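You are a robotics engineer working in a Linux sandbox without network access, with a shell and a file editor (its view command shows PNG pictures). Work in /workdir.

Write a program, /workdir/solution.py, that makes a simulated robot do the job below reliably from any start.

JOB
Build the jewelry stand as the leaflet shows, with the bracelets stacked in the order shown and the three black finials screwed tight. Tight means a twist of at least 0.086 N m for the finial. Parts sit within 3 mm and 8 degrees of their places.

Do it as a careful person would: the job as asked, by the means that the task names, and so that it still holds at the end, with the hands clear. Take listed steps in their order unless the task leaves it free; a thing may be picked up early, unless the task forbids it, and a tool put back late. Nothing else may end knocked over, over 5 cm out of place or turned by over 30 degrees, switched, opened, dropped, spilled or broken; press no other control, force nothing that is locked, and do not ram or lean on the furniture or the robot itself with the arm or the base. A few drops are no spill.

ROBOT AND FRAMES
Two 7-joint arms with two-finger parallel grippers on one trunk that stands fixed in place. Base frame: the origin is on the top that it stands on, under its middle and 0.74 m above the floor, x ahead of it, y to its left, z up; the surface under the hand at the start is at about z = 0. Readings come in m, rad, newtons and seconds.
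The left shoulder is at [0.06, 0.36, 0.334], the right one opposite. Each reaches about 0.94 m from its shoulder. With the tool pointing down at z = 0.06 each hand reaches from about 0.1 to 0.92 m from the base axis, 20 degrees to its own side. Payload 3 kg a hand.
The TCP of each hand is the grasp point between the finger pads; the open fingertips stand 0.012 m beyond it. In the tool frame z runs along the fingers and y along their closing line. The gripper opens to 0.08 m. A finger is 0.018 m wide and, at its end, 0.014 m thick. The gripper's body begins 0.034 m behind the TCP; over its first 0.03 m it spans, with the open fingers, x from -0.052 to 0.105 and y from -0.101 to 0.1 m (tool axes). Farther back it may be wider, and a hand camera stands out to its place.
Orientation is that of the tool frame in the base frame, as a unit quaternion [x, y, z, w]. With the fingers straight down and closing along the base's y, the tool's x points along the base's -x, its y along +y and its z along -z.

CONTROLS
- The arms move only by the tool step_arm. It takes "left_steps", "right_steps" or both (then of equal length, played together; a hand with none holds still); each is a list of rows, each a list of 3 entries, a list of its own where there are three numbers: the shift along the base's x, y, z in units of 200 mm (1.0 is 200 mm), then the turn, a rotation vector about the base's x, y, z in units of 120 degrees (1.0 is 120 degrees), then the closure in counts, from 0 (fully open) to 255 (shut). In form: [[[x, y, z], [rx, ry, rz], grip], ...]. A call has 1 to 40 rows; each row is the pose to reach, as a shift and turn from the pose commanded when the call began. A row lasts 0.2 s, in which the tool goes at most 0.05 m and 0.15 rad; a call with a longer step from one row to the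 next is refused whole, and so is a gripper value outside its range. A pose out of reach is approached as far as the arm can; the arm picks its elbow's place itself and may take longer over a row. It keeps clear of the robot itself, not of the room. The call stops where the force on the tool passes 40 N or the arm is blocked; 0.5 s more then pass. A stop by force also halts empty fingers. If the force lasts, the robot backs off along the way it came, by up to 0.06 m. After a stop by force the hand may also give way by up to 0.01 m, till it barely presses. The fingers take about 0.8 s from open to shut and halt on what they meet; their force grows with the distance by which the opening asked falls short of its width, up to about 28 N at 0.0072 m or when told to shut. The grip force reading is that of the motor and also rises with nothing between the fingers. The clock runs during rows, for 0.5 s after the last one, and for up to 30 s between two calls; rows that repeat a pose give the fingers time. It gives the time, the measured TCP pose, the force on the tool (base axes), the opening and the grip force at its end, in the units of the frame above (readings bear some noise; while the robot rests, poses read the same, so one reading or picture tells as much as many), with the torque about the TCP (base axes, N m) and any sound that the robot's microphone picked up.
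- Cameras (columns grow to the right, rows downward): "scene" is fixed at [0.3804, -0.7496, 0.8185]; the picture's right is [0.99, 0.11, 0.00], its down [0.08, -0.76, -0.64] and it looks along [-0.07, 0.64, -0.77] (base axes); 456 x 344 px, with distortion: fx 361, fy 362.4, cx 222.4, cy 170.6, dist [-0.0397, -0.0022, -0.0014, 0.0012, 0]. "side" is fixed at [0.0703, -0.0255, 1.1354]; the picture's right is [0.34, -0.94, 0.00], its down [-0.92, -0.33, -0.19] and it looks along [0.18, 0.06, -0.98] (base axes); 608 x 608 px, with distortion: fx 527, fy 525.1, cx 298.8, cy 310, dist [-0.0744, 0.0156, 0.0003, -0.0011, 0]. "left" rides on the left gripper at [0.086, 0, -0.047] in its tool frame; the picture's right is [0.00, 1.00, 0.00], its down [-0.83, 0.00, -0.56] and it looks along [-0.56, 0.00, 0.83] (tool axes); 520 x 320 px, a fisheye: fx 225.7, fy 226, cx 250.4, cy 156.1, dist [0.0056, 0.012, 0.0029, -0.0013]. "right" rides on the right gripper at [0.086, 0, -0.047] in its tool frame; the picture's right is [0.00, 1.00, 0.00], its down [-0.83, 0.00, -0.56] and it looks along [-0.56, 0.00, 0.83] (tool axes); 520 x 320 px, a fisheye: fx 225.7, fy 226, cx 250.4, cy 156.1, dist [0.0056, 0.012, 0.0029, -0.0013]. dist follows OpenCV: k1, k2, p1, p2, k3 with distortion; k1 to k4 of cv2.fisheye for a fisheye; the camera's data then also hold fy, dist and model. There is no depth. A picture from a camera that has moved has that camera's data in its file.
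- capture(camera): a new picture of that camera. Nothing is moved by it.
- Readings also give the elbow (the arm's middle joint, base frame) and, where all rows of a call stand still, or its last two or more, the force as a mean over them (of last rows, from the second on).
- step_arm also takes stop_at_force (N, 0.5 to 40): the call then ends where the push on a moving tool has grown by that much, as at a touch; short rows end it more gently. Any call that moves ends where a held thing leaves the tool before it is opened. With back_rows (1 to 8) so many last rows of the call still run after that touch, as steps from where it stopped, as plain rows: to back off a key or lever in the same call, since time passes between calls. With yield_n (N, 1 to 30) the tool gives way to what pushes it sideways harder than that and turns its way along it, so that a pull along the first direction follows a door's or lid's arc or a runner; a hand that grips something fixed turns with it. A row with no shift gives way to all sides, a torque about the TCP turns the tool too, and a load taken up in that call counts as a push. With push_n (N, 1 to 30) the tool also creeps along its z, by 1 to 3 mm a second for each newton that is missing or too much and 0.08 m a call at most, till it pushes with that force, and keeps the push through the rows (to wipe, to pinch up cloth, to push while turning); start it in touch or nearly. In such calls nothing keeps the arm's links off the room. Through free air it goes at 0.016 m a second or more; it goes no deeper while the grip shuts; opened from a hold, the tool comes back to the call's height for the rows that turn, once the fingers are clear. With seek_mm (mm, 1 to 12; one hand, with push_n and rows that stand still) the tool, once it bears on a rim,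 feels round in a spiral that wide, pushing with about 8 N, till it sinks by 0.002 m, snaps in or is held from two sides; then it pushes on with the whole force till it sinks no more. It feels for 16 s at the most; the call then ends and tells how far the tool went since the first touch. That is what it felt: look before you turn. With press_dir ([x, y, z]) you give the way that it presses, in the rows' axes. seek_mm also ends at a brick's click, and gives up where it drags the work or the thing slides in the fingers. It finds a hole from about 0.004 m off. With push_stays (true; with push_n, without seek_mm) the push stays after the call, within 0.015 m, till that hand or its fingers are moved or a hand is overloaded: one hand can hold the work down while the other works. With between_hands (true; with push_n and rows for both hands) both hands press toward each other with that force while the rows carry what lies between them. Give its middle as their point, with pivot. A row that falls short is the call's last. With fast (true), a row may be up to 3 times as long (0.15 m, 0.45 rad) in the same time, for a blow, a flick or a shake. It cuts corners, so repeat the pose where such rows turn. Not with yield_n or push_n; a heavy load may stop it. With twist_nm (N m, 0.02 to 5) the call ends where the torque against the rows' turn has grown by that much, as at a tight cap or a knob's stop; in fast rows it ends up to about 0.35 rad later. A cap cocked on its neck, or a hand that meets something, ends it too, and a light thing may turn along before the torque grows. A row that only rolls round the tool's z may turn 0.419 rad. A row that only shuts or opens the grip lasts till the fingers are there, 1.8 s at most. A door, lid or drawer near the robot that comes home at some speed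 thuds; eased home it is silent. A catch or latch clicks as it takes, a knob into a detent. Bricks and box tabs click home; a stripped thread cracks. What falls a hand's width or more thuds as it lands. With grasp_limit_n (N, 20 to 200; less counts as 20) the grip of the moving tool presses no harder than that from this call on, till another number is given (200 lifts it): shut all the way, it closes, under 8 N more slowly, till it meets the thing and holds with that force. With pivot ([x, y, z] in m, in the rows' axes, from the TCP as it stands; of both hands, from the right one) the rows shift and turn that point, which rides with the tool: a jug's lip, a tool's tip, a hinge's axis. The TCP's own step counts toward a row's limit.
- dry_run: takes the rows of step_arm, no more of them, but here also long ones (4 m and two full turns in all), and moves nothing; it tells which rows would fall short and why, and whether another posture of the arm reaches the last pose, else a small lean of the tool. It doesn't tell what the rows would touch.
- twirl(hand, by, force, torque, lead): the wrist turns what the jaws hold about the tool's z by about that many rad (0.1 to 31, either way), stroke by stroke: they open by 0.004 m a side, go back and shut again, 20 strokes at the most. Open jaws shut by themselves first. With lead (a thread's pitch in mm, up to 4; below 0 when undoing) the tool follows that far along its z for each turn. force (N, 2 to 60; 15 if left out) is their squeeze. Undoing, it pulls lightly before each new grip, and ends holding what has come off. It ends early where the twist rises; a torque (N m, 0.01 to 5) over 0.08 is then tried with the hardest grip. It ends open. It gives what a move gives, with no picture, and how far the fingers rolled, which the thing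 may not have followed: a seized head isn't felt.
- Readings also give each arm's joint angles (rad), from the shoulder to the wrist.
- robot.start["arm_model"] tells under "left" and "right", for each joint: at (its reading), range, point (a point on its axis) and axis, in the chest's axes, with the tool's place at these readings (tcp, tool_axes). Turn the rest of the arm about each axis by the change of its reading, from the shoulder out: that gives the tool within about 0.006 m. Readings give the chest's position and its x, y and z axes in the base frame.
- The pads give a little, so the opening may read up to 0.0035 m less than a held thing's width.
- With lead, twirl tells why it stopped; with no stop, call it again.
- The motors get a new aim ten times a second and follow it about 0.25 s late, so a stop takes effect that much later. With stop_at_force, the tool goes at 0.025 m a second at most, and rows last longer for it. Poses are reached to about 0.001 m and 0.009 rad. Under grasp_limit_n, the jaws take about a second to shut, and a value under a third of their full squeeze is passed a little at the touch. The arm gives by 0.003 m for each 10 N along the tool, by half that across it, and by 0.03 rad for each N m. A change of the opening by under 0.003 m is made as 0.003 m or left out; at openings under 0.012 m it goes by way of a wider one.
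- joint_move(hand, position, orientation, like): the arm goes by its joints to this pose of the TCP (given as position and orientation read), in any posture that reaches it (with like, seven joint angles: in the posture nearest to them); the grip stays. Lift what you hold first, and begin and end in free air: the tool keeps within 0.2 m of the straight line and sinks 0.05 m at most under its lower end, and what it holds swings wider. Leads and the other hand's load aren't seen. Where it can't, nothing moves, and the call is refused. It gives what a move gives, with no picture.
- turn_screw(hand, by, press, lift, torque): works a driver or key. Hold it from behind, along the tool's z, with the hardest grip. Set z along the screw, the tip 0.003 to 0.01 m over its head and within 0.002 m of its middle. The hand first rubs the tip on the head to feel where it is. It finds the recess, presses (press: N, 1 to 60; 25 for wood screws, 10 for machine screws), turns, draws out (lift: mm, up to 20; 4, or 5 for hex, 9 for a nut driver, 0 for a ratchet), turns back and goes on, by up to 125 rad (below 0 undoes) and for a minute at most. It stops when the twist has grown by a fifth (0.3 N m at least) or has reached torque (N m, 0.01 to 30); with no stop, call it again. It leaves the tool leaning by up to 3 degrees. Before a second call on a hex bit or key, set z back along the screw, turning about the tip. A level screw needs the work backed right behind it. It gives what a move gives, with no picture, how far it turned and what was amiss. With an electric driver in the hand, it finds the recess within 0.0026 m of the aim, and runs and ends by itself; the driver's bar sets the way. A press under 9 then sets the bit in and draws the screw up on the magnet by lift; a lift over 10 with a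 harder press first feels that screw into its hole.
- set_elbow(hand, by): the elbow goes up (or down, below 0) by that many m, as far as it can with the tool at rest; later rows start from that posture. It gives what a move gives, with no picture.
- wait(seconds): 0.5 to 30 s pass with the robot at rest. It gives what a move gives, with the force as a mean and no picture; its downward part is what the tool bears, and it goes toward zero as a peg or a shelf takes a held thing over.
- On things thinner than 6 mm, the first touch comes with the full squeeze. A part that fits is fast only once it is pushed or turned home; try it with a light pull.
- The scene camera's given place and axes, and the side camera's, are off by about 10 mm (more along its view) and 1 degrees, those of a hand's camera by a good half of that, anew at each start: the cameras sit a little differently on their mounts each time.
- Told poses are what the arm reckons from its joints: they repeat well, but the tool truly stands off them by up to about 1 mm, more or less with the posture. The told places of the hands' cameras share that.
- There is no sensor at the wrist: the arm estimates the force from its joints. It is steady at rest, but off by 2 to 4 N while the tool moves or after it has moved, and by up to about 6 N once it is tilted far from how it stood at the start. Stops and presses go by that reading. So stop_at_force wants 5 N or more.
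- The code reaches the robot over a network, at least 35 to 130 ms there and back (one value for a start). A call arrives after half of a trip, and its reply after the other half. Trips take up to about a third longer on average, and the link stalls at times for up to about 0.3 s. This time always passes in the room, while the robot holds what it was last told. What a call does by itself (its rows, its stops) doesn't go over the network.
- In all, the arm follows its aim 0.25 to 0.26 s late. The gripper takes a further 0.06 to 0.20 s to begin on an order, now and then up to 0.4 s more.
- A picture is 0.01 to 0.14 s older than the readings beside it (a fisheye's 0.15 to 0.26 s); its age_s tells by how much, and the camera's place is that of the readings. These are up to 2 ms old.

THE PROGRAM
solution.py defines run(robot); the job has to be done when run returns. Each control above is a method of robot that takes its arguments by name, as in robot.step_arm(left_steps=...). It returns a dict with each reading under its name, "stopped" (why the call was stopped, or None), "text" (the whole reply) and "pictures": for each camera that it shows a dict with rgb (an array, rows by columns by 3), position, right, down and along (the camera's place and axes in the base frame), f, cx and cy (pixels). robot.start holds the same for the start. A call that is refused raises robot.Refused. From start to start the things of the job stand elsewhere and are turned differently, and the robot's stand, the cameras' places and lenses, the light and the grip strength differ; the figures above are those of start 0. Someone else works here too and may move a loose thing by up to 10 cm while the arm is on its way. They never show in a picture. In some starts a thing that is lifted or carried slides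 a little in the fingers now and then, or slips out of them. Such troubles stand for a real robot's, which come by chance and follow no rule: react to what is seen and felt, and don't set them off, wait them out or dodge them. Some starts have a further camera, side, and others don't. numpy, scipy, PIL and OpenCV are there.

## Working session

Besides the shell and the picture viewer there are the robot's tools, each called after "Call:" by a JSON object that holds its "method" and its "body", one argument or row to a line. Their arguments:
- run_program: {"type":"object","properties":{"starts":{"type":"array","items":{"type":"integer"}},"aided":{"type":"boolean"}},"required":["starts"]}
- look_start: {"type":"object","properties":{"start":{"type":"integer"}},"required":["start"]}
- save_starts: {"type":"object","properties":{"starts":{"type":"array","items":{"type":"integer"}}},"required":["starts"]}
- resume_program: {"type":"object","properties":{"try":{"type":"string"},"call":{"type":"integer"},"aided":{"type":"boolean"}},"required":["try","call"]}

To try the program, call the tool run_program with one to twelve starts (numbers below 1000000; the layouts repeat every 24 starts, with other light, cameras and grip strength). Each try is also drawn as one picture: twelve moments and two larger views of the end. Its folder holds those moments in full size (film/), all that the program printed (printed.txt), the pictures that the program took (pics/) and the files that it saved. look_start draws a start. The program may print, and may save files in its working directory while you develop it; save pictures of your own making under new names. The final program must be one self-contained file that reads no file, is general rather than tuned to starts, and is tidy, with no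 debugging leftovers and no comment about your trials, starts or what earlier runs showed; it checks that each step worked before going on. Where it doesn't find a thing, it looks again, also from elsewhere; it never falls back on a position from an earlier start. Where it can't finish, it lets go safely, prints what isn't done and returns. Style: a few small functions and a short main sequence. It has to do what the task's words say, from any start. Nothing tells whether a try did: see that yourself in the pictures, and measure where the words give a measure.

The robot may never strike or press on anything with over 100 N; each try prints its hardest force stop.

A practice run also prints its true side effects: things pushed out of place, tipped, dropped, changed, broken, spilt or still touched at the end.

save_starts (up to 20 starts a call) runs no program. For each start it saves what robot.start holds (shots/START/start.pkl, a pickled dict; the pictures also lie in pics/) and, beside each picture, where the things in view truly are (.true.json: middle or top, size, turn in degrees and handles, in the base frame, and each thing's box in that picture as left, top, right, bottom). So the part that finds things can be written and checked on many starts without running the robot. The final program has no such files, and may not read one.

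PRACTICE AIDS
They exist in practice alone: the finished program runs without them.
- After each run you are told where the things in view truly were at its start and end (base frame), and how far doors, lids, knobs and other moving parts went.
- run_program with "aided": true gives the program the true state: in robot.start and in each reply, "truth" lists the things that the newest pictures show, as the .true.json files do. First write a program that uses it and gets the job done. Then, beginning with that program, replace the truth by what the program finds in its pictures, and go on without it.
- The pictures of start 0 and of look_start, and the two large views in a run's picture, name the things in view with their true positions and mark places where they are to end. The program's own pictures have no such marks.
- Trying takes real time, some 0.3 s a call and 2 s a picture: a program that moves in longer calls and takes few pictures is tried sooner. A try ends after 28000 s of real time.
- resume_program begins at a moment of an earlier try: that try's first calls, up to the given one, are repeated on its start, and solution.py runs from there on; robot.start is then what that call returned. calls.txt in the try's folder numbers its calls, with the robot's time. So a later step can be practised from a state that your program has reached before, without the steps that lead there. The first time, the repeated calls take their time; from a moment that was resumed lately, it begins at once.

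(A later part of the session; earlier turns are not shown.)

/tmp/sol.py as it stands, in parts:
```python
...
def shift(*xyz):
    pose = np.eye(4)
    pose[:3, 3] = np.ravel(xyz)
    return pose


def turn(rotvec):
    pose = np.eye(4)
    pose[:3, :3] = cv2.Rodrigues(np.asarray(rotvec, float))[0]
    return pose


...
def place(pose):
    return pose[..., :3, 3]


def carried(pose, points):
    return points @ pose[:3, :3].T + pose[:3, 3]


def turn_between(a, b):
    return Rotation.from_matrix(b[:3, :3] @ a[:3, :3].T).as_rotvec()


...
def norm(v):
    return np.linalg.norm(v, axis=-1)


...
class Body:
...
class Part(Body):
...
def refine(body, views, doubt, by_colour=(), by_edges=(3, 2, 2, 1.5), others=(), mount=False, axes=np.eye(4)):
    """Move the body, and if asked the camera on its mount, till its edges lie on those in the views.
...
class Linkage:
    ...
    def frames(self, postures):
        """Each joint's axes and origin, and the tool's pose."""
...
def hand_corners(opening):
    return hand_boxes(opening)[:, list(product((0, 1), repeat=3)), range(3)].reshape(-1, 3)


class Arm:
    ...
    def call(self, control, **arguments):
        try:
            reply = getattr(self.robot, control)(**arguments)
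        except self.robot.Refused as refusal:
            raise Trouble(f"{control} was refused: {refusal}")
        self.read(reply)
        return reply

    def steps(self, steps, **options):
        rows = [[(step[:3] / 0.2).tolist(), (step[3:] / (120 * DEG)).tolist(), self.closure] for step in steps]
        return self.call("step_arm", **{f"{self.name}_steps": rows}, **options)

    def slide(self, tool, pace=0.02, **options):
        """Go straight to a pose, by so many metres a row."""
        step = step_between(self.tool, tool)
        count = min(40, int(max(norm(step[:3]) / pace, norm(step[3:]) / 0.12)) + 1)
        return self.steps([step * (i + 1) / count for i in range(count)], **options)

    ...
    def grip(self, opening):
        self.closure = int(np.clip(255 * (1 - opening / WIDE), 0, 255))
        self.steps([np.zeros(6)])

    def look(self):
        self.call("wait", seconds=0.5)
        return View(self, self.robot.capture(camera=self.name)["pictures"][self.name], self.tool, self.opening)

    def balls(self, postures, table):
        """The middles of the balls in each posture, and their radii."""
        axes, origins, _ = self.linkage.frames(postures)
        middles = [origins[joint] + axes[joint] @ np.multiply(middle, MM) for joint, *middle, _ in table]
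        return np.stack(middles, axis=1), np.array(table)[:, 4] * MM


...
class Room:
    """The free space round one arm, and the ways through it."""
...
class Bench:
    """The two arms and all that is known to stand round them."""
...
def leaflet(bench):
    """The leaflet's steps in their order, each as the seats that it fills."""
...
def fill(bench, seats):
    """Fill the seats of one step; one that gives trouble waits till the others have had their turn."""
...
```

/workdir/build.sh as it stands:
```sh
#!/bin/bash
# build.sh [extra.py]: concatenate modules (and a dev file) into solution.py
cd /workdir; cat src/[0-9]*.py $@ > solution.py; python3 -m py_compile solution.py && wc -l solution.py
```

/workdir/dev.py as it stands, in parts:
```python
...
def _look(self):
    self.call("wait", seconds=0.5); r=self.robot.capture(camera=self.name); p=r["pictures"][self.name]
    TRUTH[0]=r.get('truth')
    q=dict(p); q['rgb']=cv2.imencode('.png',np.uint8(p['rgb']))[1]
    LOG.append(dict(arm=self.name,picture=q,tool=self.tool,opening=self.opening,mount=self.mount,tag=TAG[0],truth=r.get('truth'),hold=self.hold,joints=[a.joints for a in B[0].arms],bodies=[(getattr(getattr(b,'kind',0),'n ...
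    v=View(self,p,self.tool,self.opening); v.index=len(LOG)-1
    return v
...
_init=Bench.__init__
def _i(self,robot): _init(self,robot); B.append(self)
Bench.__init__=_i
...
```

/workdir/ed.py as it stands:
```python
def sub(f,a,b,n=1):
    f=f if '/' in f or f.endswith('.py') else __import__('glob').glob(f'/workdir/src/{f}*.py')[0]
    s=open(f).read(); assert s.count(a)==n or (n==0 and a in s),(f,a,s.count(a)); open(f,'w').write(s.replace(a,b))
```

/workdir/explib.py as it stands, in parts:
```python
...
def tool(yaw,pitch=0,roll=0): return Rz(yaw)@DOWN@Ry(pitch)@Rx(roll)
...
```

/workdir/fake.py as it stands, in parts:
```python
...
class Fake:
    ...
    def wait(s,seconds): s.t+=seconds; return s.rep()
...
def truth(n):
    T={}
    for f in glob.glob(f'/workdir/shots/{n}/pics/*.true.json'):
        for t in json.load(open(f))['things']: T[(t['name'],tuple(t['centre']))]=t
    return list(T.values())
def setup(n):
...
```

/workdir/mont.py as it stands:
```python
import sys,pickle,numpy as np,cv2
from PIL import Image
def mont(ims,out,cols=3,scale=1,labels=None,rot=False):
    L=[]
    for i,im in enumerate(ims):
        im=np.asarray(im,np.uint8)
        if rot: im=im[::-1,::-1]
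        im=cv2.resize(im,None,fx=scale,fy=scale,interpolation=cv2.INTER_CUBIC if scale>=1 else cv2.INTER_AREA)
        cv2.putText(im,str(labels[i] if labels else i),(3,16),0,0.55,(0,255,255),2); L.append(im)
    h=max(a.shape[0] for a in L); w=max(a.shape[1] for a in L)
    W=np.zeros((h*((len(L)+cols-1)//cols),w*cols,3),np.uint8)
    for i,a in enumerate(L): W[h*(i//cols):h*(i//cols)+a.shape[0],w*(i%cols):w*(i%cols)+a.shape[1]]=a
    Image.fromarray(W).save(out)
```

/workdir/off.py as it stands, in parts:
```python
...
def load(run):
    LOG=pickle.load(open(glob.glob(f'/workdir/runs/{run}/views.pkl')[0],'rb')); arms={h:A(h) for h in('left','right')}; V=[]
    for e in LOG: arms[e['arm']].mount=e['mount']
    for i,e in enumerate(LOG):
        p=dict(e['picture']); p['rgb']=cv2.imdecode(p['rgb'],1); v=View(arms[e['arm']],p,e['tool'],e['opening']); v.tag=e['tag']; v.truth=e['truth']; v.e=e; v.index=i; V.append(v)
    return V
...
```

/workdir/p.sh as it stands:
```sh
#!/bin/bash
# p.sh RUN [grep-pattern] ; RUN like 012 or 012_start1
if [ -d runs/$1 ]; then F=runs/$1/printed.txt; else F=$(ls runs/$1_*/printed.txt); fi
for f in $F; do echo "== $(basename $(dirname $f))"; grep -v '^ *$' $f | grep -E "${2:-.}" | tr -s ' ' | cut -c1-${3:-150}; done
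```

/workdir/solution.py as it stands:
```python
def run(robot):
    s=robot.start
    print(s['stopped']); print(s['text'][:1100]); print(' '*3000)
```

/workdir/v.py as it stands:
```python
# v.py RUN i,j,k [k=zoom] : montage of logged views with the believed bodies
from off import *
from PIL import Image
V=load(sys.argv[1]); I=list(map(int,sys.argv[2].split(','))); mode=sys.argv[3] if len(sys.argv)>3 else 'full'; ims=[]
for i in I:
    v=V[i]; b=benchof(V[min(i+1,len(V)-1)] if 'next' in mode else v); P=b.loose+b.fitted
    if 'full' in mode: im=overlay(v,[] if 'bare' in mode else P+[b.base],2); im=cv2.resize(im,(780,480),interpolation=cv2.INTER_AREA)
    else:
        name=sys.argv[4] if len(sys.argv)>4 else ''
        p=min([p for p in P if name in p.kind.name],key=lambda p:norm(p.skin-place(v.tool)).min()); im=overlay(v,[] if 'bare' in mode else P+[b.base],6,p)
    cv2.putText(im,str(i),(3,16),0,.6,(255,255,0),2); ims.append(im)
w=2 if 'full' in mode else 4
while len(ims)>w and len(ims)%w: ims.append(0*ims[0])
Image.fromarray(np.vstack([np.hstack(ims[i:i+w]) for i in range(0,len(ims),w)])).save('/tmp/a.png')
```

View /workdir/start0/pics/000_side.png

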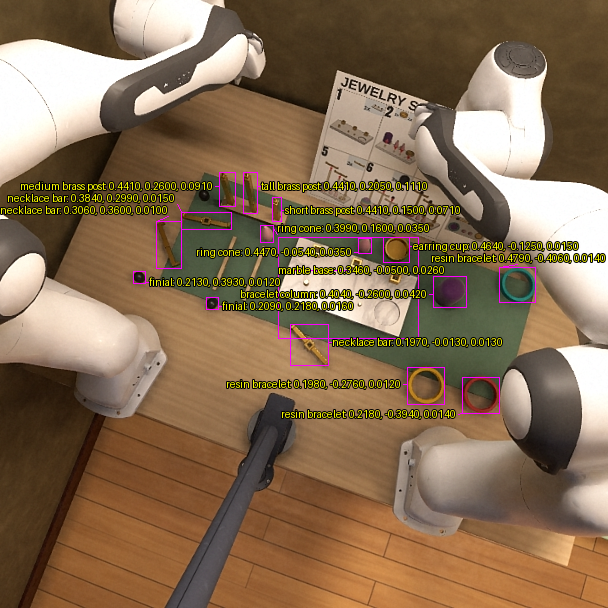

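```bash
cd /workdir && cat > t6.py <<'E'
from fake import *
r,b=setup(1); arm=b.arms[0]; room=Room(b,arm,parked=True)
q=np.array([0.515, 0.225, -0.044, 2.995, -0.602, 0.7, 0.049])
m,rad=arm.balls(q,BALLS); m=m[0]
print(np.c_[m*1000,rad*1000])
feet=cKDTree(Body(FEET,np.eye(4)).skin)
print((feet.query(m)[0]-rad)*1000)
print((norm(m[4:,None]-m[None,:4])-rad[:4]-rad[4:,None])*1000)
T=arm.linkage.frames(q)[2][0]; print(T)
c=carried(T,hand_corners(.055)); print(feet.query(c)[0].reshape(-1,8).min(1)*1000)
print(arm.linkage.low,arm.linkage.high)
E
python3 t6.py; ./p.sh 013_start1 | tail -60; ls runs/013_start1 runs/014_start1
```

```text
[[ 89.5 412.2 333.9  75. ]
 [ 30.3 307.8 333.9  75. ]
 [ 81.3 347.9 441.1  75. ]
 [100.7 336.9 538.6  70. ]
 [215.7 333.4 624.   72. ]
 [170.2 244.3 623.1  72. ]
 [259.3 256.2 517.5  70. ]
 [253.4 260.1 427.7  75. ]
 [247.6 264.1 338.   90. ]
 [289.5 294.8 232.3  62. ]
 [193.  242.2 236.3  62. ]
 [281.9 191.  198.2  58. ]
 [255.3 235.9 144.4  55. ]
 [159.4 260.2  72.8  55. ]
 [219.7 295.8  72.6  55. ]
 [280.  331.4  72.5  55. ]
 [187.  351.5 135.3  45. ]
 [201.9 325.8  36.8  60. ]]
[ -1.   -1.1 106.1 208.8 305.5 284.9 236.9 156.8  81.6 116.6  55.9 158.3 109.9  15.   46.4  95.7  15.8  12.4]
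[[179.1 198.2  80.5   1.3]
 [197.  180.4  80.5   1.3]
 [149.8 152.9  69.3  39.2]
 [ 92.5  96.7  43.7  58.8]
 [ 51.7  56.6  47.9  99.1]
 [116.3 141.7 162.7 230.3]
 [ 84.7  63.7 119.1 198. ]
 [190.1 175.8 219.  284.4]
 [177.4 172.8 231.8 310.3]
 [180.1 165.1 256.6 350.7]
 [184.3 192.9 267.1 357.7]
 [203.4 232.2 289.1 374.4]
 [109.4 136.7 203.6 297.7]
 [194.3 208.6 287.6 382.1]]
[[-0.4  0.9 -0.4  0.2]
 [ 0.6  0.5  0.6  0.3]
 [ 0.7 -0.  -0.7  0. ]
 [ 0.   0.   0.   1. ]]
[ 23.2  23.3  91.5  51.   30.2  31.7  70.6 119.7  86.5  78.1  84.   89.9  24.7  29.6  34.2]
[-2.9 -1.7 -2.9  0.1 -2.9 -0.6 -3.6] [2.9 1.7 2.9 3.  2.9 3.1 2.1]
 hold v78 fit 0.71 w 17.8 [ 1.38 -0.08 -1.76 -0.01 0.36 -0.09]
 seat fit 0.69 [ 1.17 0.12 0.05 -0. 0. -0.38]
 peck 0 0 left 9.8 [ 0.2 0.5 -0.3] stopped in row 8 (ri [-0.17 0.88 9.78 0.06 -0.05 0.39]
 peck 0.8 0 left 0.2 [1. 0.3 0.1] stopped in row 15 (r [ 0.42 0.08 0.18 0.06 -0.05 0.39]
bar left [184.93 341.37 9.23]
 settle v82 fit 0.54 lean 92.1 off flat 20.0 [187.77 341.6 10.64]
 hover v86 fit 0.63 col 0.89 [-0.02 -0.22 -0.01] pitch 44
Trying again: the fingers met something on their way down to the bar.
[ 0. -0.1 -0.17 0. 0. 0. 0. 0. 0. ]
bar left [188.59 342.74 8.55]
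 settle v93 fit 0.54 lean 91.9 off flat 20.6 [188.34 341.6 11.16]
 hover v97 fit 0.64 col 0.73 [-1. -0.43 -0. ] pitch 44
Trying again: the fingers met something on their way down to the bar.
[ 0. -0.1 -0.21 0. 0. 0. 0. 0. 0. ]
bar left [188.65 342. 9.16]
 settle v104 fit 0.59 lean 92.0 off flat 19.3 [188.19 341.42 9.98]
 hover v108 fit 0.65 col 0.78 [-0.6 -0.34 -0.01] pitch 44
Trying again: the fingers met something on their way down to the bar.
[ 0. -0.1 -0.13 0. 0. 0. 0. 0. 0. ]
bar left [188.44 342.17 7.44]
 settle v115 fit 0.54 lean 95.0 off flat 20.5 [188.34 341.76 10.69]
 hover v119 fit 0.59 col 0.78 [-0.64 -1.27 -0.01] pitch 44
Trying again: the fingers met something on their way down to the bar.
[ 0. -0.1 -0.24 0. 0. 0. 0. 0. 0. ]
bar left [188.48 342.4 9.57]
 settle v126 fit 0.58 lean 90.5 off flat 19.0 [187.52 341.33 9.91]
 hover v130 fit 0.71 col 0.90 [ 0.16 -0.13 -0.01] pitch 44
Trying again: the fingers met something on their way down to the bar.
[0. 0. 0. 0. 0. 0. 0. 0. 0.]
bar left [189.08 342.29 9.07]
 settle v137 fit 0.58 lean 85.6 off flat 17.3 [186.91 341.6 8.62]
 hover v141 fit 0.74 col 0.89 [ 0.41 -0.55 -0.01] pitch 44
Trying again: the fingers met something on their way down to the bar.
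[ 0. -0.06 -0.16 0. 0. 0. 0. 0. 0. ]
bar left [188.55 342.23 9.3 ]
 settle v148 fit 0.59 lean 87.3 off flat 17.9 [187.28 341.68 9.32]
 hover v152 fit 0.61 col 0.76 [ 0.26 -0.16 0. ] pitch 44
Trying again: the fingers met something on their way down to the bar.
[0. 0. 0. 0. 0. 0. 0. 0. 0.]
bar left [188.79 341.84 10.17]
 settle v159 fit 0.56 lean 87.1 off flat 18.6 [187.36 341.26 10.02]
 hover v163 fit 0.73 col 0.94 [-0.09 -0.3 -0.01] pitch 44
Trying again: the fingers met something on their way down to the bar.
[ 0. -0.12 -0.16 0. 0. 0. 0. 0. 0. ]
bar left [188.66 342.03 8.17]
 settle v170 fit 0.62 lean 89.6 off flat 18.3 [187.23 342.32 9.35]
 hover v174 fit 0.69 col 0.91 [ 0.03 -1.04 -0.01] pitch 44
Trying again: the fingers met something on their way down to the bar.
[ 0. 0. -0.04 0. 0. -0. 0. 0. 0. ]
Traceback (most recent call last):
 File "solution.py", line 1425, in run
 try: main(robot)
 ~~~~^^^^^^^
 File "solution.py", line 1434, in run
 TAG[0]=seats[0].kind.name; fill(bench,seats)
 ~~~~^^^^^^^^^^^^^
 File "solution.py", line 1398, in fill
 raise Trouble(f"the {seats[0].kind.name} could not be fitted")
<run_path>.Trouble: the bar could not be fitted
real 864 s cpu 148 s views 181
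runs/013_start1:
calls.txt
film
film.png
pics
printed.txt
solution.py
views.pkl

runs/014_start1:
calls.txt
film
film.png
printed.txt
solution.py
```

```bash
cd /workdir && sed -n 1,8p runs/013_start1/calls.txt | cut -c1-160; grep -c capture runs/013_start1/calls.txt
python3 - <<'E'
from ed import sub
sub('dev.py',"hold=self.hold,","hold=self.hold,mounts=[a.mount for a in B[0].arms],model=MODEL[0],load=[(B[0].loose.index(a.load),a.hold,a.gripped,a.pinch,a.hover) if a.load in B[0].loose else None for a in B[0].arms],")
sub('dev.py',"def _i(self,robot): _init","MODEL=[0]\ndef _i(self,robot): MODEL[0]={k:robot.start[k] for k in('arm_model','chest position')}; _init")
E
cat >> dev.py <<'E'
def restore(robot):
    """rebuild the bench from STATE (see rs.py)"""
    import base64
    e=pickle.loads(base64.b64decode(STATE)); st=dict(robot.wait(seconds=0.5)); st.update(e['model'])
    st['pictures']={h:dict(right=X,down=Y,along=Z,position=X) for h in('left','right')}
    class R: pass
    r=R(); r.start=st; b=Bench(r)
    for a,m in zip(b.arms,e['mounts']): a.robot=robot; a.mount=m; a.closure=int(255*(1-min(1,a.opening/WIDE)))
    for n,pose,f in e['bodies']:
        if n=='mat': b.mat=Body(MAT,pose)
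        elif n=='leaflet': b.leaflets.append(Body(LEAFLET,pose))
        elif n=='base': b.base=Body(BASE,pose)
        else: (b.fitted if f else b.loose).append(Part(KINDS[n],pose))
    for a,l in zip(b.arms,e['load']):
        if l: a.load=b.loose[l[0]]; a.hold,a.gripped,a.pinch,a.hover=l[1:]; a.closure=255
    return b
E
cat > rs.py <<'E'
# rs.py RUN VIEW : writes res.py (STATE at that view) and prints the call number to resume from
import sys,pickle,base64,re
run,i=sys.argv[1],int(sys.argv[2]); L=pickle.load(open(f'runs/{run}/views.pkl','rb')); e=L[i]
if 'model' not in e:
    s=pickle.load(open('shots/%s/start.pkl'%run.split('start')[1],'rb')); e['model']={k:s[k] for k in('arm_model','chest position')}
    e['mounts']=[[x['mount'] for x in L if x['arm']==h][-1] for h in('left','right')]; e['load']=[None,None]
open('res.py','w').write('STATE=%r\n'%base64.b64encode(pickle.dumps({k:e[k] for k in('model','mounts','load','bodies')})))
print([l for l in open(f'runs/{run}/calls.txt') if 'capture' in l][i-len(L)][:80])
E
python3 rs.py 013_start1 81
cat > e4.py <<'E'
@wrap
def run(robot):
    bench=restore(robot)
    seats=[s for step in leaflet(bench) for s in step if s.kind.name=='finial']
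    for s in seats[:2]: fill(bench,[s])
E
./build.sh dev.py res.py e4.py; python3 - <<'E'
import pickle
L=pickle.load(open('/workdir/runs/013_start1/views.pkl','rb'))
for i in (80,81,82): print(i,[n for n,p,f in L[i]['bodies'] if f])
E
```

```text
1 1.0 s step_arm
2 2.6 s step_arm
3 3.9 s step_arm
4 5.5 s step_arm
5 6.6 s wait
6 6.8 s capture
7 7.9 s wait
8 8.0 s capture
181
304 439.3 s capture

1451 solution.py
80 ['tall post', 'medium post', 'short post', 'bar']
81 ['tall post', 'medium post', 'short post', 'bar', 'bar']
82 ['tall post', 'medium post', 'short post', 'bar', 'bar']
```

Call:
{"method": "resume_program", "body": {
  "try": "013_start1",
  "call": 304,
  "aided": true
}}

```text
start 1: the program ran to its end; ended at 856 s after 122 calls; force stops 0; side effects: none; picture: runs/015_start1/film.png
truly, at the start (base frame, m): marble base middle [0.346, -0.05, 0.026], turned -90.0 degrees; bracelet column middle [0.46, -0.202, 0.042], turned 9.0 degrees; resin bracelet middle [0.211, -0.428, 0.012], turned -135.0 degrees; resin bracelet middle [0.237, -0.282, 0.014], turned -153.0 degrees; resin bracelet middle [0.357, -0.411, 0.014], turned -35.0 degrees; ring cone middle [0.479, 0.069, 0.035], turned -19.0 degrees; ring cone middle [0.374, -0.254, 0.035], turned 10.0 degrees; earring cup middle [0.464, -0.125, 0.015], turned -90.0 degrees; tall brass post middle [0.441, 0.205, 0.111], turned -90.0 degrees; necklace bar middle [0.466, 0.353, 0.015], turned -100.0 degrees; medium brass post middle [0.441, 0.26, 0.091], turned -90.0 degrees; necklace bar middle [0.187, 0.342, 0.009], turned 81.0 degrees; short brass post middle [0.441, 0.15, 0.071], turned -90.0 degrees; necklace bar middle [0.198, 0.007, 0.012], turned -108.0 degrees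; finial middle [0.257, 0.198, 0.018], turned 93.0 degrees; finial middle [0.332, 0.395, 0.012], turned 177.0 degrees
truly, at the end (base frame, m): marble base middle [0.346, -0.05, 0.026], turned -90.0 degrees; bracelet column middle [0.46, -0.202, 0.042], turned 9.0 degrees; resin bracelet middle [0.21, -0.428, 0.012], turned -135.0 degrees; resin bracelet middle [0.237, -0.282, 0.014], turned -153.0 degrees; resin bracelet middle [0.357, -0.411, 0.014], turned -35.0 degrees; ring cone middle [0.479, 0.069, 0.035], turned -19.0 degrees; ring cone middle [0.374, -0.254, 0.035], turned 10.0 degrees; earring cup middle [0.464, -0.125, 0.015], turned -90.0 degrees; tall brass post middle [0.394, 0.04, 0.129], turned -90.0 degrees; necklace bar middle [0.393, -0.14, 0.143], turned -90.0 degrees; medium brass post middle [0.394, -0.05, 0.109], turned 178.0 degrees; necklace bar middle [0.187, 0.342, 0.009], turned 81.0 degrees; short brass post middle [0.394, -0.14, 0.089], turned -90.0 degrees; necklace bar middle [0.394, -0.05, 0.183], turned 91.0 degrees; finial middle [0.394, -0.14, 0.158], turned -114.0 degrees; finial middle [0.332, 0.395, 0.012], turned 177.0 degrees
```

```bash
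cd /workdir && ./p.sh 015 . 330; grep -B1 twirl runs/015_start1/calls.txt
```

```text
== 015_start1
finial right [255.42 198.97 15.98]
 settle v0 fit 0.75 lean 1.1 off flat 1.4 [255.81 197.97 17.6 ]
 hover v4 fit 0.89 col 0.67 [-0.2 0.02 -0. ] pitch 0
 gripped [-0.55 -0.92 -0.19 0.16 -0. 0.05] [ 1.4 -0.2 0.5] 0.023 True
 hold v5 fit 0.89 w 23.0 [ 0.23 0.39 -1.37 0.01 -0.08 0. ]
 hold v6 fit 0.69 w 23.0 [-0.59 0.37 -0.62 0.01 0.08 -0. ]
 seat fit 0.58 [ 1.61 -0.22 0.01 0. 0. 0.12]
 hold v7 fit 0.77 w 23.0 [-0.06 0.34 -1.1 0.01 -0.12 -0. ]
 seat fit 0.51 [ 1.57 -0.11 0.08 0. 0. -0.04]
 hold v8 fit 0.79 w 23.0 [-0.12 0.39 -1.11 0.01 -0.11 0. ]
 seat fit 0.37 [ 1.61 -0.2 -0. 0. -0. 0.12]
 peck 0 0 left 4.5 [ 0.1 -0.1 1.5] stopped in row 12 (r [-0.28 0.62 4.48 -0.01 0.19 -0.37]
 twirl None time_s: 550.9
left_position: [0.3796, 0.4158, 0.5302]
left_orientation: [-0.086, 0.994, 0.006, 0.071]
left_ft_force: [-0.4, -0.8, 0.4]
left_mean force: [-0.4, -0.75, 0.43]
left_wrist_torque: [0.13, -0.18, 0.19]
left_gripper_width: 0.0287
left_grip_force: 0.1
left_joint angles: [-0.166, -0.799, -0.00 [0.99 0.27 5.78]
 twirl None time_s: 612.4
left_position: [0.3796, 0.4158, 0.5302]
left_orientation: [-0.086, 0.994, 0.006, 0.071]
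left_ft_force: [-0.4, -0.9, 0.4]
left_mean force: [-0.34, -0.71, 0.33]
left_wrist_torque: [0.13, -0.16, 0.17]
left_gripper_width: 0.0287
left_grip_force: 0.1
left_joint angles: [-0.166, -0.799, -0.0 [ 0.62 -0.81 6.17]
finial left [339.18 349.66 18.2 ]
 settle v13 fit 0.73 lean 1.9 off flat 1.9 [342.02 349.13 17.96]
 hover v17 fit 0.74 col 0.62 [-1.38 0.09 0.01] pitch -12
 gripped [-0.19 0.09 0.11 -0.06 0.36 -0.23] [ 1.7 -0.5 0.2] 0.023 False
 hold v18 fit 0.92 w 23.0 [-1.24 0.07 -1.36 0. 0.2 -0. ]
 hold v19 fit 0.74 w 23.0 [-0.3 0.09 -2.39 0. -0.05 -0. ]
 set down [379.49 325.25 18.8 ] lean 1 1.4015166799663767 stopped in row 21 (left hand):
finial left [379.49 325.25 16.47]
 settle v20 fit 0.63 lean 4.0 off flat 3.3 [378.95 325.8 18.84]
 hover v24 fit 0.72 col 0.70 [-0.7 -0.9 0.01] pitch 0
 gripped [-0.35 0.46 0.41 0. -0. -0.08] [ 2.2 -1.7 2.1] 0.0229 True
 hold v25 fit 0.84 w 22.9 [-0.89 -0.24 -2.16 -0.01 0.03 -0. ]
 hold v26 fit 0.89 w 22.9 [-0.76 -0.36 -2.39 -0.01 0.01 -0. ]
 seat fit 0.53 [-2.2 -0.25 0.02 0. -0. -0.1 ]
 hold v27 fit 0.71 w 22.9 [-0.8 -0.26 -2.32 -0.01 0.02 -0. ]
 seat fit 0.47 [-2.89 -0.35 0.12 0. 0. 0.8 ]
 hold v28 fit 0.76 w 22.9 [-0.92 -0.23 -2.18 -0.01 0.08 -0. ]
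 seat fit 0.40 [-1.29 0.09 0. -0. 0. 1.51]
 peck 0 0 left 5.0 [ 1. -1.4 1.3] stopped in row 11 (l [ 0.77 -0.78 5.02 -0.12 -0.05 -0.65]
 twirl None time_s: 779.2
left_position: [0.3925, -0.0498, 0.2058]
left_orientation: [0.867, -0.498, -0.004, 0.0]
left_ft_force: [0.9, -1.6, -1.5]
left_mean force: [0.94, -1.44, -1.71]
left_wrist_torque: [0.27, -0.03, 0.03]
left_gripper_width: 0.037
left_grip_force: 0.0
left_joint angles: [0.284, 0.145, 0.606, [-0.47 -1.88 3.42]
 twirl None time_s: 850.3
left_position: [0.392, -0.0497, 0.2054]
left_orientation: [-0.647, 0.763, -0.002, 0.008]
left_ft_force: [0.1, 0.1, 1.8]
left_mean force: [-0.01, -0.31, 1.37]
left_wrist_torque: [-0.01, -0.06, 0.08]
left_gripper_width: 0.0366
left_grip_force: 0.1
left_joint angles: [-0.332, 0.349, 1.241 [-0.98 -1.36 3.02]
real 633 s cpu 13 s views 33
342 489.8 s capture
343 550.9 s twirl
--
345 552.2 s capture
346 612.4 s twirl
--
416 715.9 s capture
417 779.2 s twirl
--
419 780.4 s capture
420 850.3 s twirl
```

```bash
cd /workdir && python3 v.py 015_start1 8,9,10,11,12,28,29,30,31,32 crop,bare finial && python3 - <<'E'
from off import *
V=load('015_start1')
for i in (8,9,10,11,12,28,29,30,31,32):
    print(i,place(V[i].tool)*1000,[(t['name'],t['centre'],t['yaw'],t['tilt']) for t in (V[i].truth if isinstance(V[i].truth,list) else V[i].truth['things']) if t['centre'][2]>.13])
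E
```

```text
8 [ 395.3 -140.8  175.9] [('necklace bar', [0.395, -0.14, 0.143], -88.0, 0), ('necklace bar', [0.395, -0.049, 0.183], 90.0, 0), ('finial', [0.396, -0.14, 0.169], 94.0, 0)]
9 [ 395.3 -140.1  167.4] [('necklace bar', [0.396, -0.14, 0.143], -88.0, 1), ('necklace bar', [0.395, -0.049, 0.183], 90.0, 0), ('finial', [0.396, -0.139, 0.16], 94.0, 1)]
10 [ 394.1 -139.5  168.6] [('necklace bar', [0.394, -0.14, 0.143], -92.0, 0), ('necklace bar', [0.394, -0.05, 0.183], 82.0, 0), ('finial', [0.394, -0.14, 0.159], -69.0, 0)]
11 [ 392.6 -139.2  169.1] [('necklace bar', [0.394, -0.14, 0.143], -93.0, 0), ('necklace bar', [0.394, -0.05, 0.183], 82.0, 0), ('finial', [0.394, -0.14, 0.158], -116.0, 0)]
12 [ 394.9 -140.3  195.9] [('necklace bar', [0.393, -0.14, 0.143], -90.0, 0), ('necklace bar', [0.394, -0.05, 0.183], 97.0, 0), ('finial', [0.394, -0.14, 0.158], -114.0, 0)]
28 [390.1 -48.7 215. ] [('necklace bar', [0.393, -0.14, 0.143], -90.0, 0), ('necklace bar', [0.394, -0.05, 0.183], 97.0, 0), ('finial', [0.394, -0.14, 0.158], -114.0, 0)]
29 [392.2 -48.5 207.3] [('necklace bar', [0.393, -0.14, 0.143], -90.0, 0), ('necklace bar', [0.393, -0.049, 0.183], 95.0, 0), ('finial', [0.394, -0.14, 0.158], -114.0, 0)]
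30 [392.6 -49.8 205.8] [('necklace bar', [0.393, -0.14, 0.143], -90.0, 0), ('necklace bar', [0.394, -0.05, 0.183], 92.0, 0), ('finial', [0.394, -0.14, 0.158], -114.0, 0)]
31 [392.  -49.7 205.4] [('necklace bar', [0.393, -0.14, 0.143], -90.0, 0), ('necklace bar', [0.394, -0.05, 0.183], 91.0, 0), ('finial', [0.394, -0.14, 0.158], -114.0, 0)]
32 [392.  -49.3 210.9] [('necklace bar', [0.393, -0.14, 0.143], -90.0, 0), ('necklace bar', [0.394, -0.05, 0.183], 91.0, 0), ('finial', [0.394, -0.14, 0.158], -114.0, 0)]
```

View /tmp/a.png

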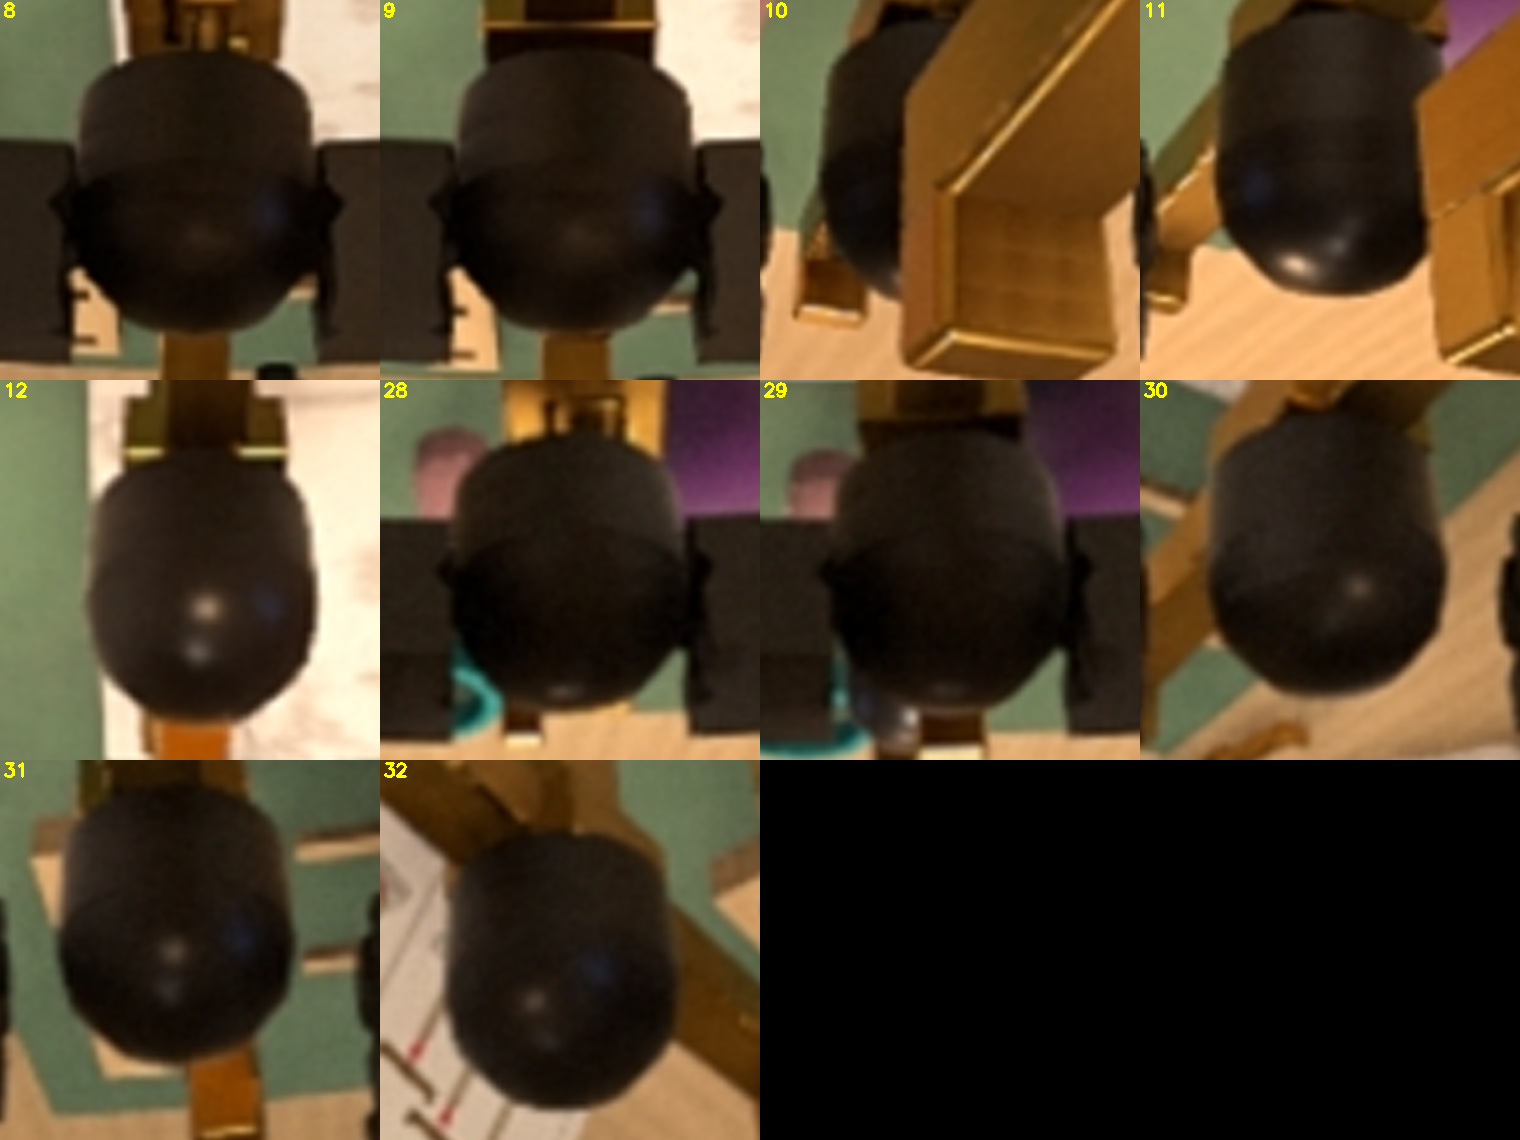

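```bash
cd /workdir && python3 rs.py 015_start1 9 && cat >> dev.py <<'E'
def said(r): return ' | '.join(l for l in r['text'].split('\n') if not l.startswith(('left_','right_','time_s','chest')))[:400]
def tr(f=lambda t:True):
    T=TRUTH[0] or []; T=T if isinstance(T,list) else T['things']
    return ' '.join('%s(%d,%d,%d y%d t%d)'%(t['name'].split()[-1],*np.round(np.array(t['centre'])*1000),t['yaw'],t['tilt']) for t in T if f(t))
E
cat > e4.py <<'E'
@wrap
def run(robot):
    bench=restore(robot); arm=bench.arms[1]; part=arm.load; T0=arm.tool
    def rep(tag,r):
        v=arm.look(); b=Body(FINIAL,part.pose); f=refine(b,[v],[.3,.3,3,.1,.1,.1],(),(6,4,3,2,1.5))
        print(tag,'t%.0f'%r['time_s'],place(arm.tool)/MM,'yaw %.0f'%(turn_between(T0,arm.tool)[2]/DEG),arm.force,r['right_wrist_torque'],'w%.1f'%(arm.opening/MM),'z %.2f'%(b.pose[2,3]/MM),tr(lambda t:.13<t['centre'][2]<.17),said(r))
    arm.load=None
    rep('tw',arm.call('twirl',hand='right',by=0.7,force=15,torque=0.12,lead=0.8))
    for i in range(3):
        arm.closure=int(255*(1-.033/WIDE)); arm.slide(T0@turn(-.75*Z))
        rep('tw',arm.call('twirl',hand='right',by=1.5,force=15,torque=0.12,lead=0.8))
    for i in range(26):
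        arm.grip(.031); arm.slide(shift((arm.tool-T0)[2,3]*Z)@T0@turn(-.75*Z)); arm.grip(0)
        r=arm.steps([np.r_[0,0,0,arm.tool[:3,2]*.15*k] for k in range(1,11)],push_n=4,twist_nm=0.12)
        rep('own',r)
        if r['stopped']: break
E
./build.sh dev.py res.py e4.py
```

```text
342 489.8 s capture

1466 solution.py
```

Call:
{"method": "resume_program", "body": {
  "try": "015_start1",
  "call": 342,
  "aided": true
}}

```text
start 1: the program ran to its end; ended at 551 s after 28 calls; force stops 0; side effects: jew finial0 is still touched; picture: runs/016_start1/film.png
truly, at the start (base frame, m): marble base middle [0.346, -0.05, 0.026], turned -90.0 degrees; bracelet column middle [0.46, -0.202, 0.042], turned 9.0 degrees; resin bracelet middle [0.211, -0.428, 0.012], turned -135.0 degrees; resin bracelet middle [0.237, -0.282, 0.014], turned -153.0 degrees; resin bracelet middle [0.357, -0.411, 0.014], turned -35.0 degrees; ring cone middle [0.479, 0.069, 0.035], turned -19.0 degrees; ring cone middle [0.374, -0.254, 0.035], turned 10.0 degrees; earring cup middle [0.464, -0.125, 0.015], turned -90.0 degrees; tall brass post middle [0.441, 0.205, 0.111], turned -90.0 degrees; necklace bar middle [0.466, 0.353, 0.015], turned -100.0 degrees; medium brass post middle [0.441, 0.26, 0.091], turned -90.0 degrees; necklace bar middle [0.187, 0.342, 0.009], turned 81.0 degrees; short brass post middle [0.441, 0.15, 0.071], turned -90.0 degrees; necklace bar middle [0.198, 0.007, 0.012], turned -108.0 degrees; finial middle [0.257, 0.198, 0.018], turned 93.0 degrees; finial middle [0.332, 0.395, 0.012], turned 177.0 degrees
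truly, at the end (base frame, m): marble base middle [0.346, -0.05, 0.026], turned -90.0 degrees; bracelet column middle [0.46, -0.202, 0.042], turned 9.0 degrees; resin bracelet middle [0.211, -0.428, 0.012], turned -135.0 degrees; resin bracelet middle [0.237, -0.282, 0.014], turned -153.0 degrees; resin bracelet middle [0.357, -0.411, 0.014], turned -35.0 degrees; ring cone middle [0.479, 0.069, 0.035], turned -19.0 degrees; ring cone middle [0.374, -0.254, 0.035], turned 10.0 degrees; earring cup middle [0.464, -0.125, 0.015], turned -90.0 degrees; tall brass post middle [0.394, 0.04, 0.129], turned -89.0 degrees; necklace bar middle [0.396, -0.139, 0.143], turned -89.0 degrees; medium brass post middle [0.394, -0.05, 0.109], turned -180.0 degrees; necklace bar middle [0.187, 0.342, 0.009], turned 81.0 degrees; short brass post middle [0.395, -0.139, 0.089], turned -89.0 degrees; necklace bar middle [0.395, -0.049, 0.183], turned 90.0 degrees; finial middle [0.395, -0.139, 0.159], turned 57.0 degrees; finial middle [0.332, 0.395, 0.012], turned 177.0 degrees
```

```bash
cd /workdir && ./p.sh 016 . 420
```

```text
== 016_start1
tw t497 [ 395. -140.3 167.4] yaw -40 [-1.3 -1.5 0.3] [0.04, 0.03, -0.04] w36.2 z 148.58 bar(394,-140,143 y-90 t0) finial(394,-140,160 y54 t0) fingers rolled: 0.698 | strokes: 1
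tw t508 [ 395. -140.8 167.3] yaw -43 [-0.4 -0.2 -1.7] [-0.18, 0.26, -0.06] w35.8 z 148.29 bar(394,-140,143 y-89 t0) finial(394,-140,160 y-31 t0) fingers rolled: 1.501 | strokes: 2
tw t520 [ 395. -139.9 166.7] yaw -43 [ 0.1 -0.7 -1.2] [0.11, 0.02, -0.1] w35.5 z 148.06 bar(395,-140,143 y-90 t0) finial(394,-140,160 y-115 t0) fingers rolled: 1.501 | strokes: 2
tw t532 [ 395.4 -140.5 167.1] yaw -43 [ 1.5 -0.4 -1.6] [0.13, 0.36, 0.06] w35.5 z 147.73 bar(394,-140,143 y-90 t0) finial(394,-140,160 y159 t0) fingers rolled: 1.501 | strokes: 2
own t541 [ 395.2 -139. 167. ] yaw -43 [-2.1 -0.9 3.3] [-0.04, -0.05, -0.17] w22.4 z 148.83 bar(397,-139,143 y-90 t1) finial(397,-138,159 y73 t1) right joints allow a turn about the tool's z of: [2.443, -3.491]
own t550 [ 395.4 -140. 165.7] yaw 27 [0.3 0. 0.3] [-0.26, -0.03, -0.07] w22.4 z 148.70 bar(396,-139,143 y-89 t1) finial(395,-139,159 y57 t1) right joints allow a turn about the tool's z of: [3.665, -2.094] | stopped in row 3 (right hand): the torque grew by the amount asked; the commanded pose is now the measured one
real 104 s cpu 1 s views 6
```

```bash
cd /workdir && cat > e4.py <<'E'
@wrap
def run(robot):
    bench=restore(robot); arm=bench.arms[1]; part=arm.load; T0=arm.tool
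    def tq(): return arm.call('wait',seconds=.5)['right_wrist_torque'][2]
    def rep(tag,r):
        a=tq(); f=arm.force; y=turn_between(T0,arm.tool)[2]/DEG; p=place(arm.tool)/MM; arm.grip(.029); c=tq()
        v=arm.look(); b=Body(FINIAL,part.pose); refine(b,[v],[.3,.3,3,.1,.1,.1],(),(6,4,3,2,1.5))
        print(tag,'t%.0f'%r['time_s'],p,'yaw %.0f'%y,f-arm.force,'tq %.2f %.2f %.2f'%(r['right_wrist_torque'][2],a,c),'z %.2f'%(b.pose[2,3]/MM),tr(lambda t:.13<t['centre'][2]<.17),said(r)[66:]); return a-c
    arm.load=None; n=0; arm.grip(.029)
    for i in range(34):
        arm.slide(shift(-min(4,.24*i)*MM*Z)@T0@turn(-.75*Z)); arm.grip(0)
        r=arm.steps([np.r_[0,0,0,arm.tool[:3,2]*.15*k] for k in range(1,11)],twist_nm=0.3+.15*n)
        if abs(rep('own',r))>.1: n+=1
        if n>4: break
E
./build.sh dev.py res.py e4.py
```

```text
1464 solution.py
```

Call:
{"method": "resume_program", "body": {
  "try": "015_start1",
  "call": 342,
  "aided": true
}}

```text
start 1: the program ran to its end; ended at 857 s after 250 calls; force stops 0; side effects: none; picture: runs/017_start1/film.png
truly, at the start (base frame, m): marble base middle [0.346, -0.05, 0.026], turned -90.0 degrees; bracelet column middle [0.46, -0.202, 0.042], turned 9.0 degrees; resin bracelet middle [0.211, -0.428, 0.012], turned -135.0 degrees; resin bracelet middle [0.237, -0.282, 0.014], turned -153.0 degrees; resin bracelet middle [0.357, -0.411, 0.014], turned -35.0 degrees; ring cone middle [0.479, 0.069, 0.035], turned -19.0 degrees; ring cone middle [0.374, -0.254, 0.035], turned 10.0 degrees; earring cup middle [0.464, -0.125, 0.015], turned -90.0 degrees; tall brass post middle [0.441, 0.205, 0.111], turned -90.0 degrees; necklace bar middle [0.466, 0.353, 0.015], turned -100.0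 degrees; medium brass post middle [0.441, 0.26, 0.091], turned -90.0 degrees; necklace bar middle [0.187, 0.342, 0.009], turned 81.0 degrees; short brass post middle [0.441, 0.15, 0.071], turned -90.0 degrees; necklace bar middle [0.198, 0.007, 0.012], turned -108.0 degrees; finial middle [0.257, 0.198, 0.018], turned 93.0 degrees; finial middle [0.332, 0.395, 0.012], turned 177.0 degrees
truly, at the end (base frame, m): marble base middle [0.347, -0.05, 0.026], turned -90.0 degrees; bracelet column middle [0.46, -0.202, 0.042], turned 9.0 degrees; resin bracelet middle [0.211, -0.428, 0.012], turned -135.0 degrees; resin bracelet middle [0.237, -0.282, 0.014], turned -153.0 degrees; resin bracelet middle [0.357, -0.411, 0.014], turned -35.0 degrees; ring cone middle [0.479, 0.069, 0.035], turned -19.0 degrees; ring cone middle [0.374, -0.254, 0.035], turned 10.0 degrees; earring cup middle [0.464, -0.125, 0.015], turned -90.0 degrees; tall brass post middle [0.394, 0.04, 0.129], turned -89.0 degrees; necklace bar middle [0.395, -0.14, 0.143], turned -95.0 degrees; medium brass post middle [0.395, -0.05, 0.109], turned -180.0 degrees; necklace bar middle [0.187, 0.342, 0.009], turned 81.0 degrees; short brass post middle [0.395, -0.14, 0.089], turned -91.0 degrees; necklace bar middle [0.395, -0.049, 0.183], turned 90.0 degrees; finial middle [0.395, -0.14, 0.155], turned 72.0 degrees; finial middle [0.332, 0.395, 0.012], turned 177.0 degrees
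```

```bash
cd /workdir && ./p.sh 017 . 300
```

```text
== 017_start1
own t498 [ 395. -140.3 167. ] yaw -43 [-0.4 0. 0.2] tq -0.05 -0.05 -0.08 z 148.37 bar(394,-140,143 y-90 t0) finial(394,-140,160 y8 t0) 
own t510 [ 395.2 -139.9 167.4] yaw -43 [-0.3 0.3 -0.2] tq 0.01 0.02 -0.02 z 148.26 bar(394,-140,143 y-89 t0) finial(394,-140,160 y-77 t0) 
own t521 [ 395.5 -140.8 167.3] yaw -43 [0. 0.3 0.2] tq -0.15 -0.15 -0.17 z 148.00 bar(394,-140,143 y-89 t0) finial(394,-140,160 y-163 t0) 
own t534 [ 395.4 -139.7 166.9] yaw -43 [-0.8 0.4 0.5] tq -0.01 -0.02 -0.02 z 147.85 bar(394,-140,143 y-89 t0) finial(394,-140,159 y111 t0) 
own t546 [ 395.8 -140.4 165.7] yaw -43 [-1.4 -0.3 0.9] tq 0.14 0.14 0.10 z 147.45 bar(394,-139,143 y-90 t0) finial(394,-140,159 y26 t0) 
own t558 [ 395.4 -139.5 165.9] yaw -43 [-0.7 -1. 0.2] tq 0.03 0.02 -0.01 z 147.45 bar(395,-139,143 y-90 t0) finial(394,-140,159 y-59 t0) 
own t570 [ 395.3 -139.8 165.7] yaw -43 [ 0.2 -0.2 0. ] tq -0.13 -0.12 -0.15 z 147.22 bar(394,-140,143 y-90 t0) finial(394,-140,159 y-144 t0) 
own t582 [ 395.7 -140. 165.6] yaw -43 [-0.6 -0.5 -1.3] tq -0.09 -0.10 -0.10 z 147.03 bar(394,-140,143 y-90 t0) finial(394,-140,159 y130 t0) 
own t594 [ 395.2 -139.6 165.4] yaw -43 [ 0.3 -0.1 0.2] tq -0.07 -0.09 -0.08 z 146.86 bar(395,-140,143 y-91 t0) finial(394,-140,159 y45 t0) 
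own t606 [ 395.2 -140.1 166. ] yaw -43 [-0.8 0.2 0.2] tq -0.13 -0.12 -0.12 z 146.90 bar(395,-140,143 y-91 t0) finial(394,-140,158 y-40 t0) 
own t618 [ 395.6 -140.2 164.5] yaw -43 [-0.7 0.2 -0.2] tq 0.05 0.07 0.03 z 146.45 bar(394,-140,143 y-90 t0) finial(394,-140,158 y-126 t0) 
own t630 [ 395. -140. 164.9] yaw -43 [-0.1 0.3 0.1] tq 0.05 0.05 0.05 z 146.28 bar(394,-140,143 y-91 t0) finial(394,-140,158 y149 t0) 
own t642 [ 395.7 -140.4 164.4] yaw -43 [-0.9 -0.1 -0.4] tq -0.14 -0.12 -0.08 z 146.17 bar(394,-140,143 y-91 t0) finial(394,-140,158 y63 t0) 
own t655 [ 395.4 -139.8 164.4] yaw -43 [-1.3 0.5 2.1] tq 0.07 0.05 0.05 z 146.11 bar(395,-140,143 y-91 t0) finial(394,-140,158 y-22 t0) 
own t666 [ 395.6 -140.2 164.2] yaw -43 [-0.7 0.2 0.1] tq 0.16 0.16 0.14 z 147.25 bar(394,-140,143 y-91 t0) finial(394,-140,157 y-108 t0) 
own t678 [ 395.2 -140.3 163.6] yaw -43 [-0.3 0.2 0.1] tq 0.04 0.06 0.03 z 149.38 bar(394,-140,143 y-91 t0) finial(394,-140,157 y167 t0) 
own t690 [ 395.4 -140.2 163.8] yaw -43 [-0.3 -0.8 -0.3] tq 0.00 0.00 0.00 z 149.13 bar(394,-140,143 y-92 t0) finial(394,-140,157 y82 t0) 
own t701 [ 395.2 -139.8 163.4] yaw -43 [-0.2 -0.4 -0.1] tq -0.12 -0.11 -0.14 z 148.45 bar(395,-140,143 y-92 t0) finial(394,-140,157 y-5 t0) 
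own t713 [ 395.5 -140.3 163.7] yaw -43 [-0.3 0.1 0.2] tq 0.04 0.03 0.04 z 148.77 bar(395,-140,143 y-93 t0) finial(394,-140,157 y-90 t0) 
own t724 [ 396.2 -139.7 163.3] yaw -43 [-0.8 0.7 -0.2] tq 0.05 0.02 0.01 z 148.71 bar(395,-140,143 y-93 t0) finial(395,-140,156 y-177 t0) 
own t737 [ 394.8 -140.2 163.4] yaw -43 [-1.1 0.8 0.2] tq 0.06 0.06 0.03 z 148.91 bar(395,-140,143 y-95 t0) finial(395,-140,156 y99 t0) 
own t748 [ 395.8 -140.2 163. ] yaw -43 [-0.4 -0.1 0. ] tq 0.01 0.01 0.00 z 148.80 bar(394,-140,143 y-94 t0) finial(394,-140,156 y13 t0) 
own t760 [ 395.1 -140.2 163.6] yaw -43 [-0.2 -0.1 0.2] tq -0.06 -0.03 -0.05 z 148.93 bar(394,-139,143 y-95 t0) finial(394,-140,156 y-72 t0) 
own t772 [ 395.6 -139.8 163.6] yaw -43 [-0.6 0.2 0.1] tq 0.04 0.06 0.05 z 149.85 bar(394,-140,143 y-94 t0) finial(394,-140,156 y-158 t0) 
own t784 [ 395.4 -140.8 163.2] yaw -43 [-0.3 -0.3 0.1] tq 0.13 0.11 0.10 z 148.23 bar(395,-139,143 y-94 t0) finial(394,-140,156 y117 t0) 
own t796 [ 395. -140. 163.2] yaw -2 [0.2 0. 0.3] tq 0.16 0.17 0.19 z 147.93 bar(395,-140,143 y-92 t0) finial(395,-140,155 y78 t0) stopped in row 7 (right hand): the torque grew by the amount asked; the commanded pose is now the measured one
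own t804 [ 395.1 -140.2 163. ] yaw 31 [-0.7 -0.8 0.3] tq -0.07 -0.05 0.08 z 150.60 bar(395,-139,143 y-91 t0) finial(395,-140,155 y78 t0) stopped in row 3 (right hand): the torque grew by the amount asked; the commanded pose is now the measured one
own t815 [ 394.8 -139.6 163.8] yaw -42 [-1.3 0.1 0.2] tq 0.36 0.32 0.12 z 149.31 bar(395,-140,143 y-95 t0) finial(395,-140,155 y74 t0) 
own t828 [ 394.6 -139.7 163.4] yaw -42 [-0.9 0.2 -0.4] tq 0.34 0.29 0.04 z 147.29 bar(395,-140,143 y-96 t0) finial(395,-140,155 y72 t0) 
own t840 [ 395. -140.5 163.9] yaw -43 [-2.3 0.2 -0.7] tq 0.24 0.21 -0.04 z 149.75 bar(395,-140,143 y-94 t0) finial(395,-140,155 y74 t0) 
own t852 [ 394.8 -139.7 163.7] yaw -43 [0.1 0.4 0.9] tq 0.10 0.06 -0.09 z 148.27 bar(395,-140,143 y-95 t0) finial(395,-140,155 y72 t0) 
real 574 s cpu 2 s views 31
```

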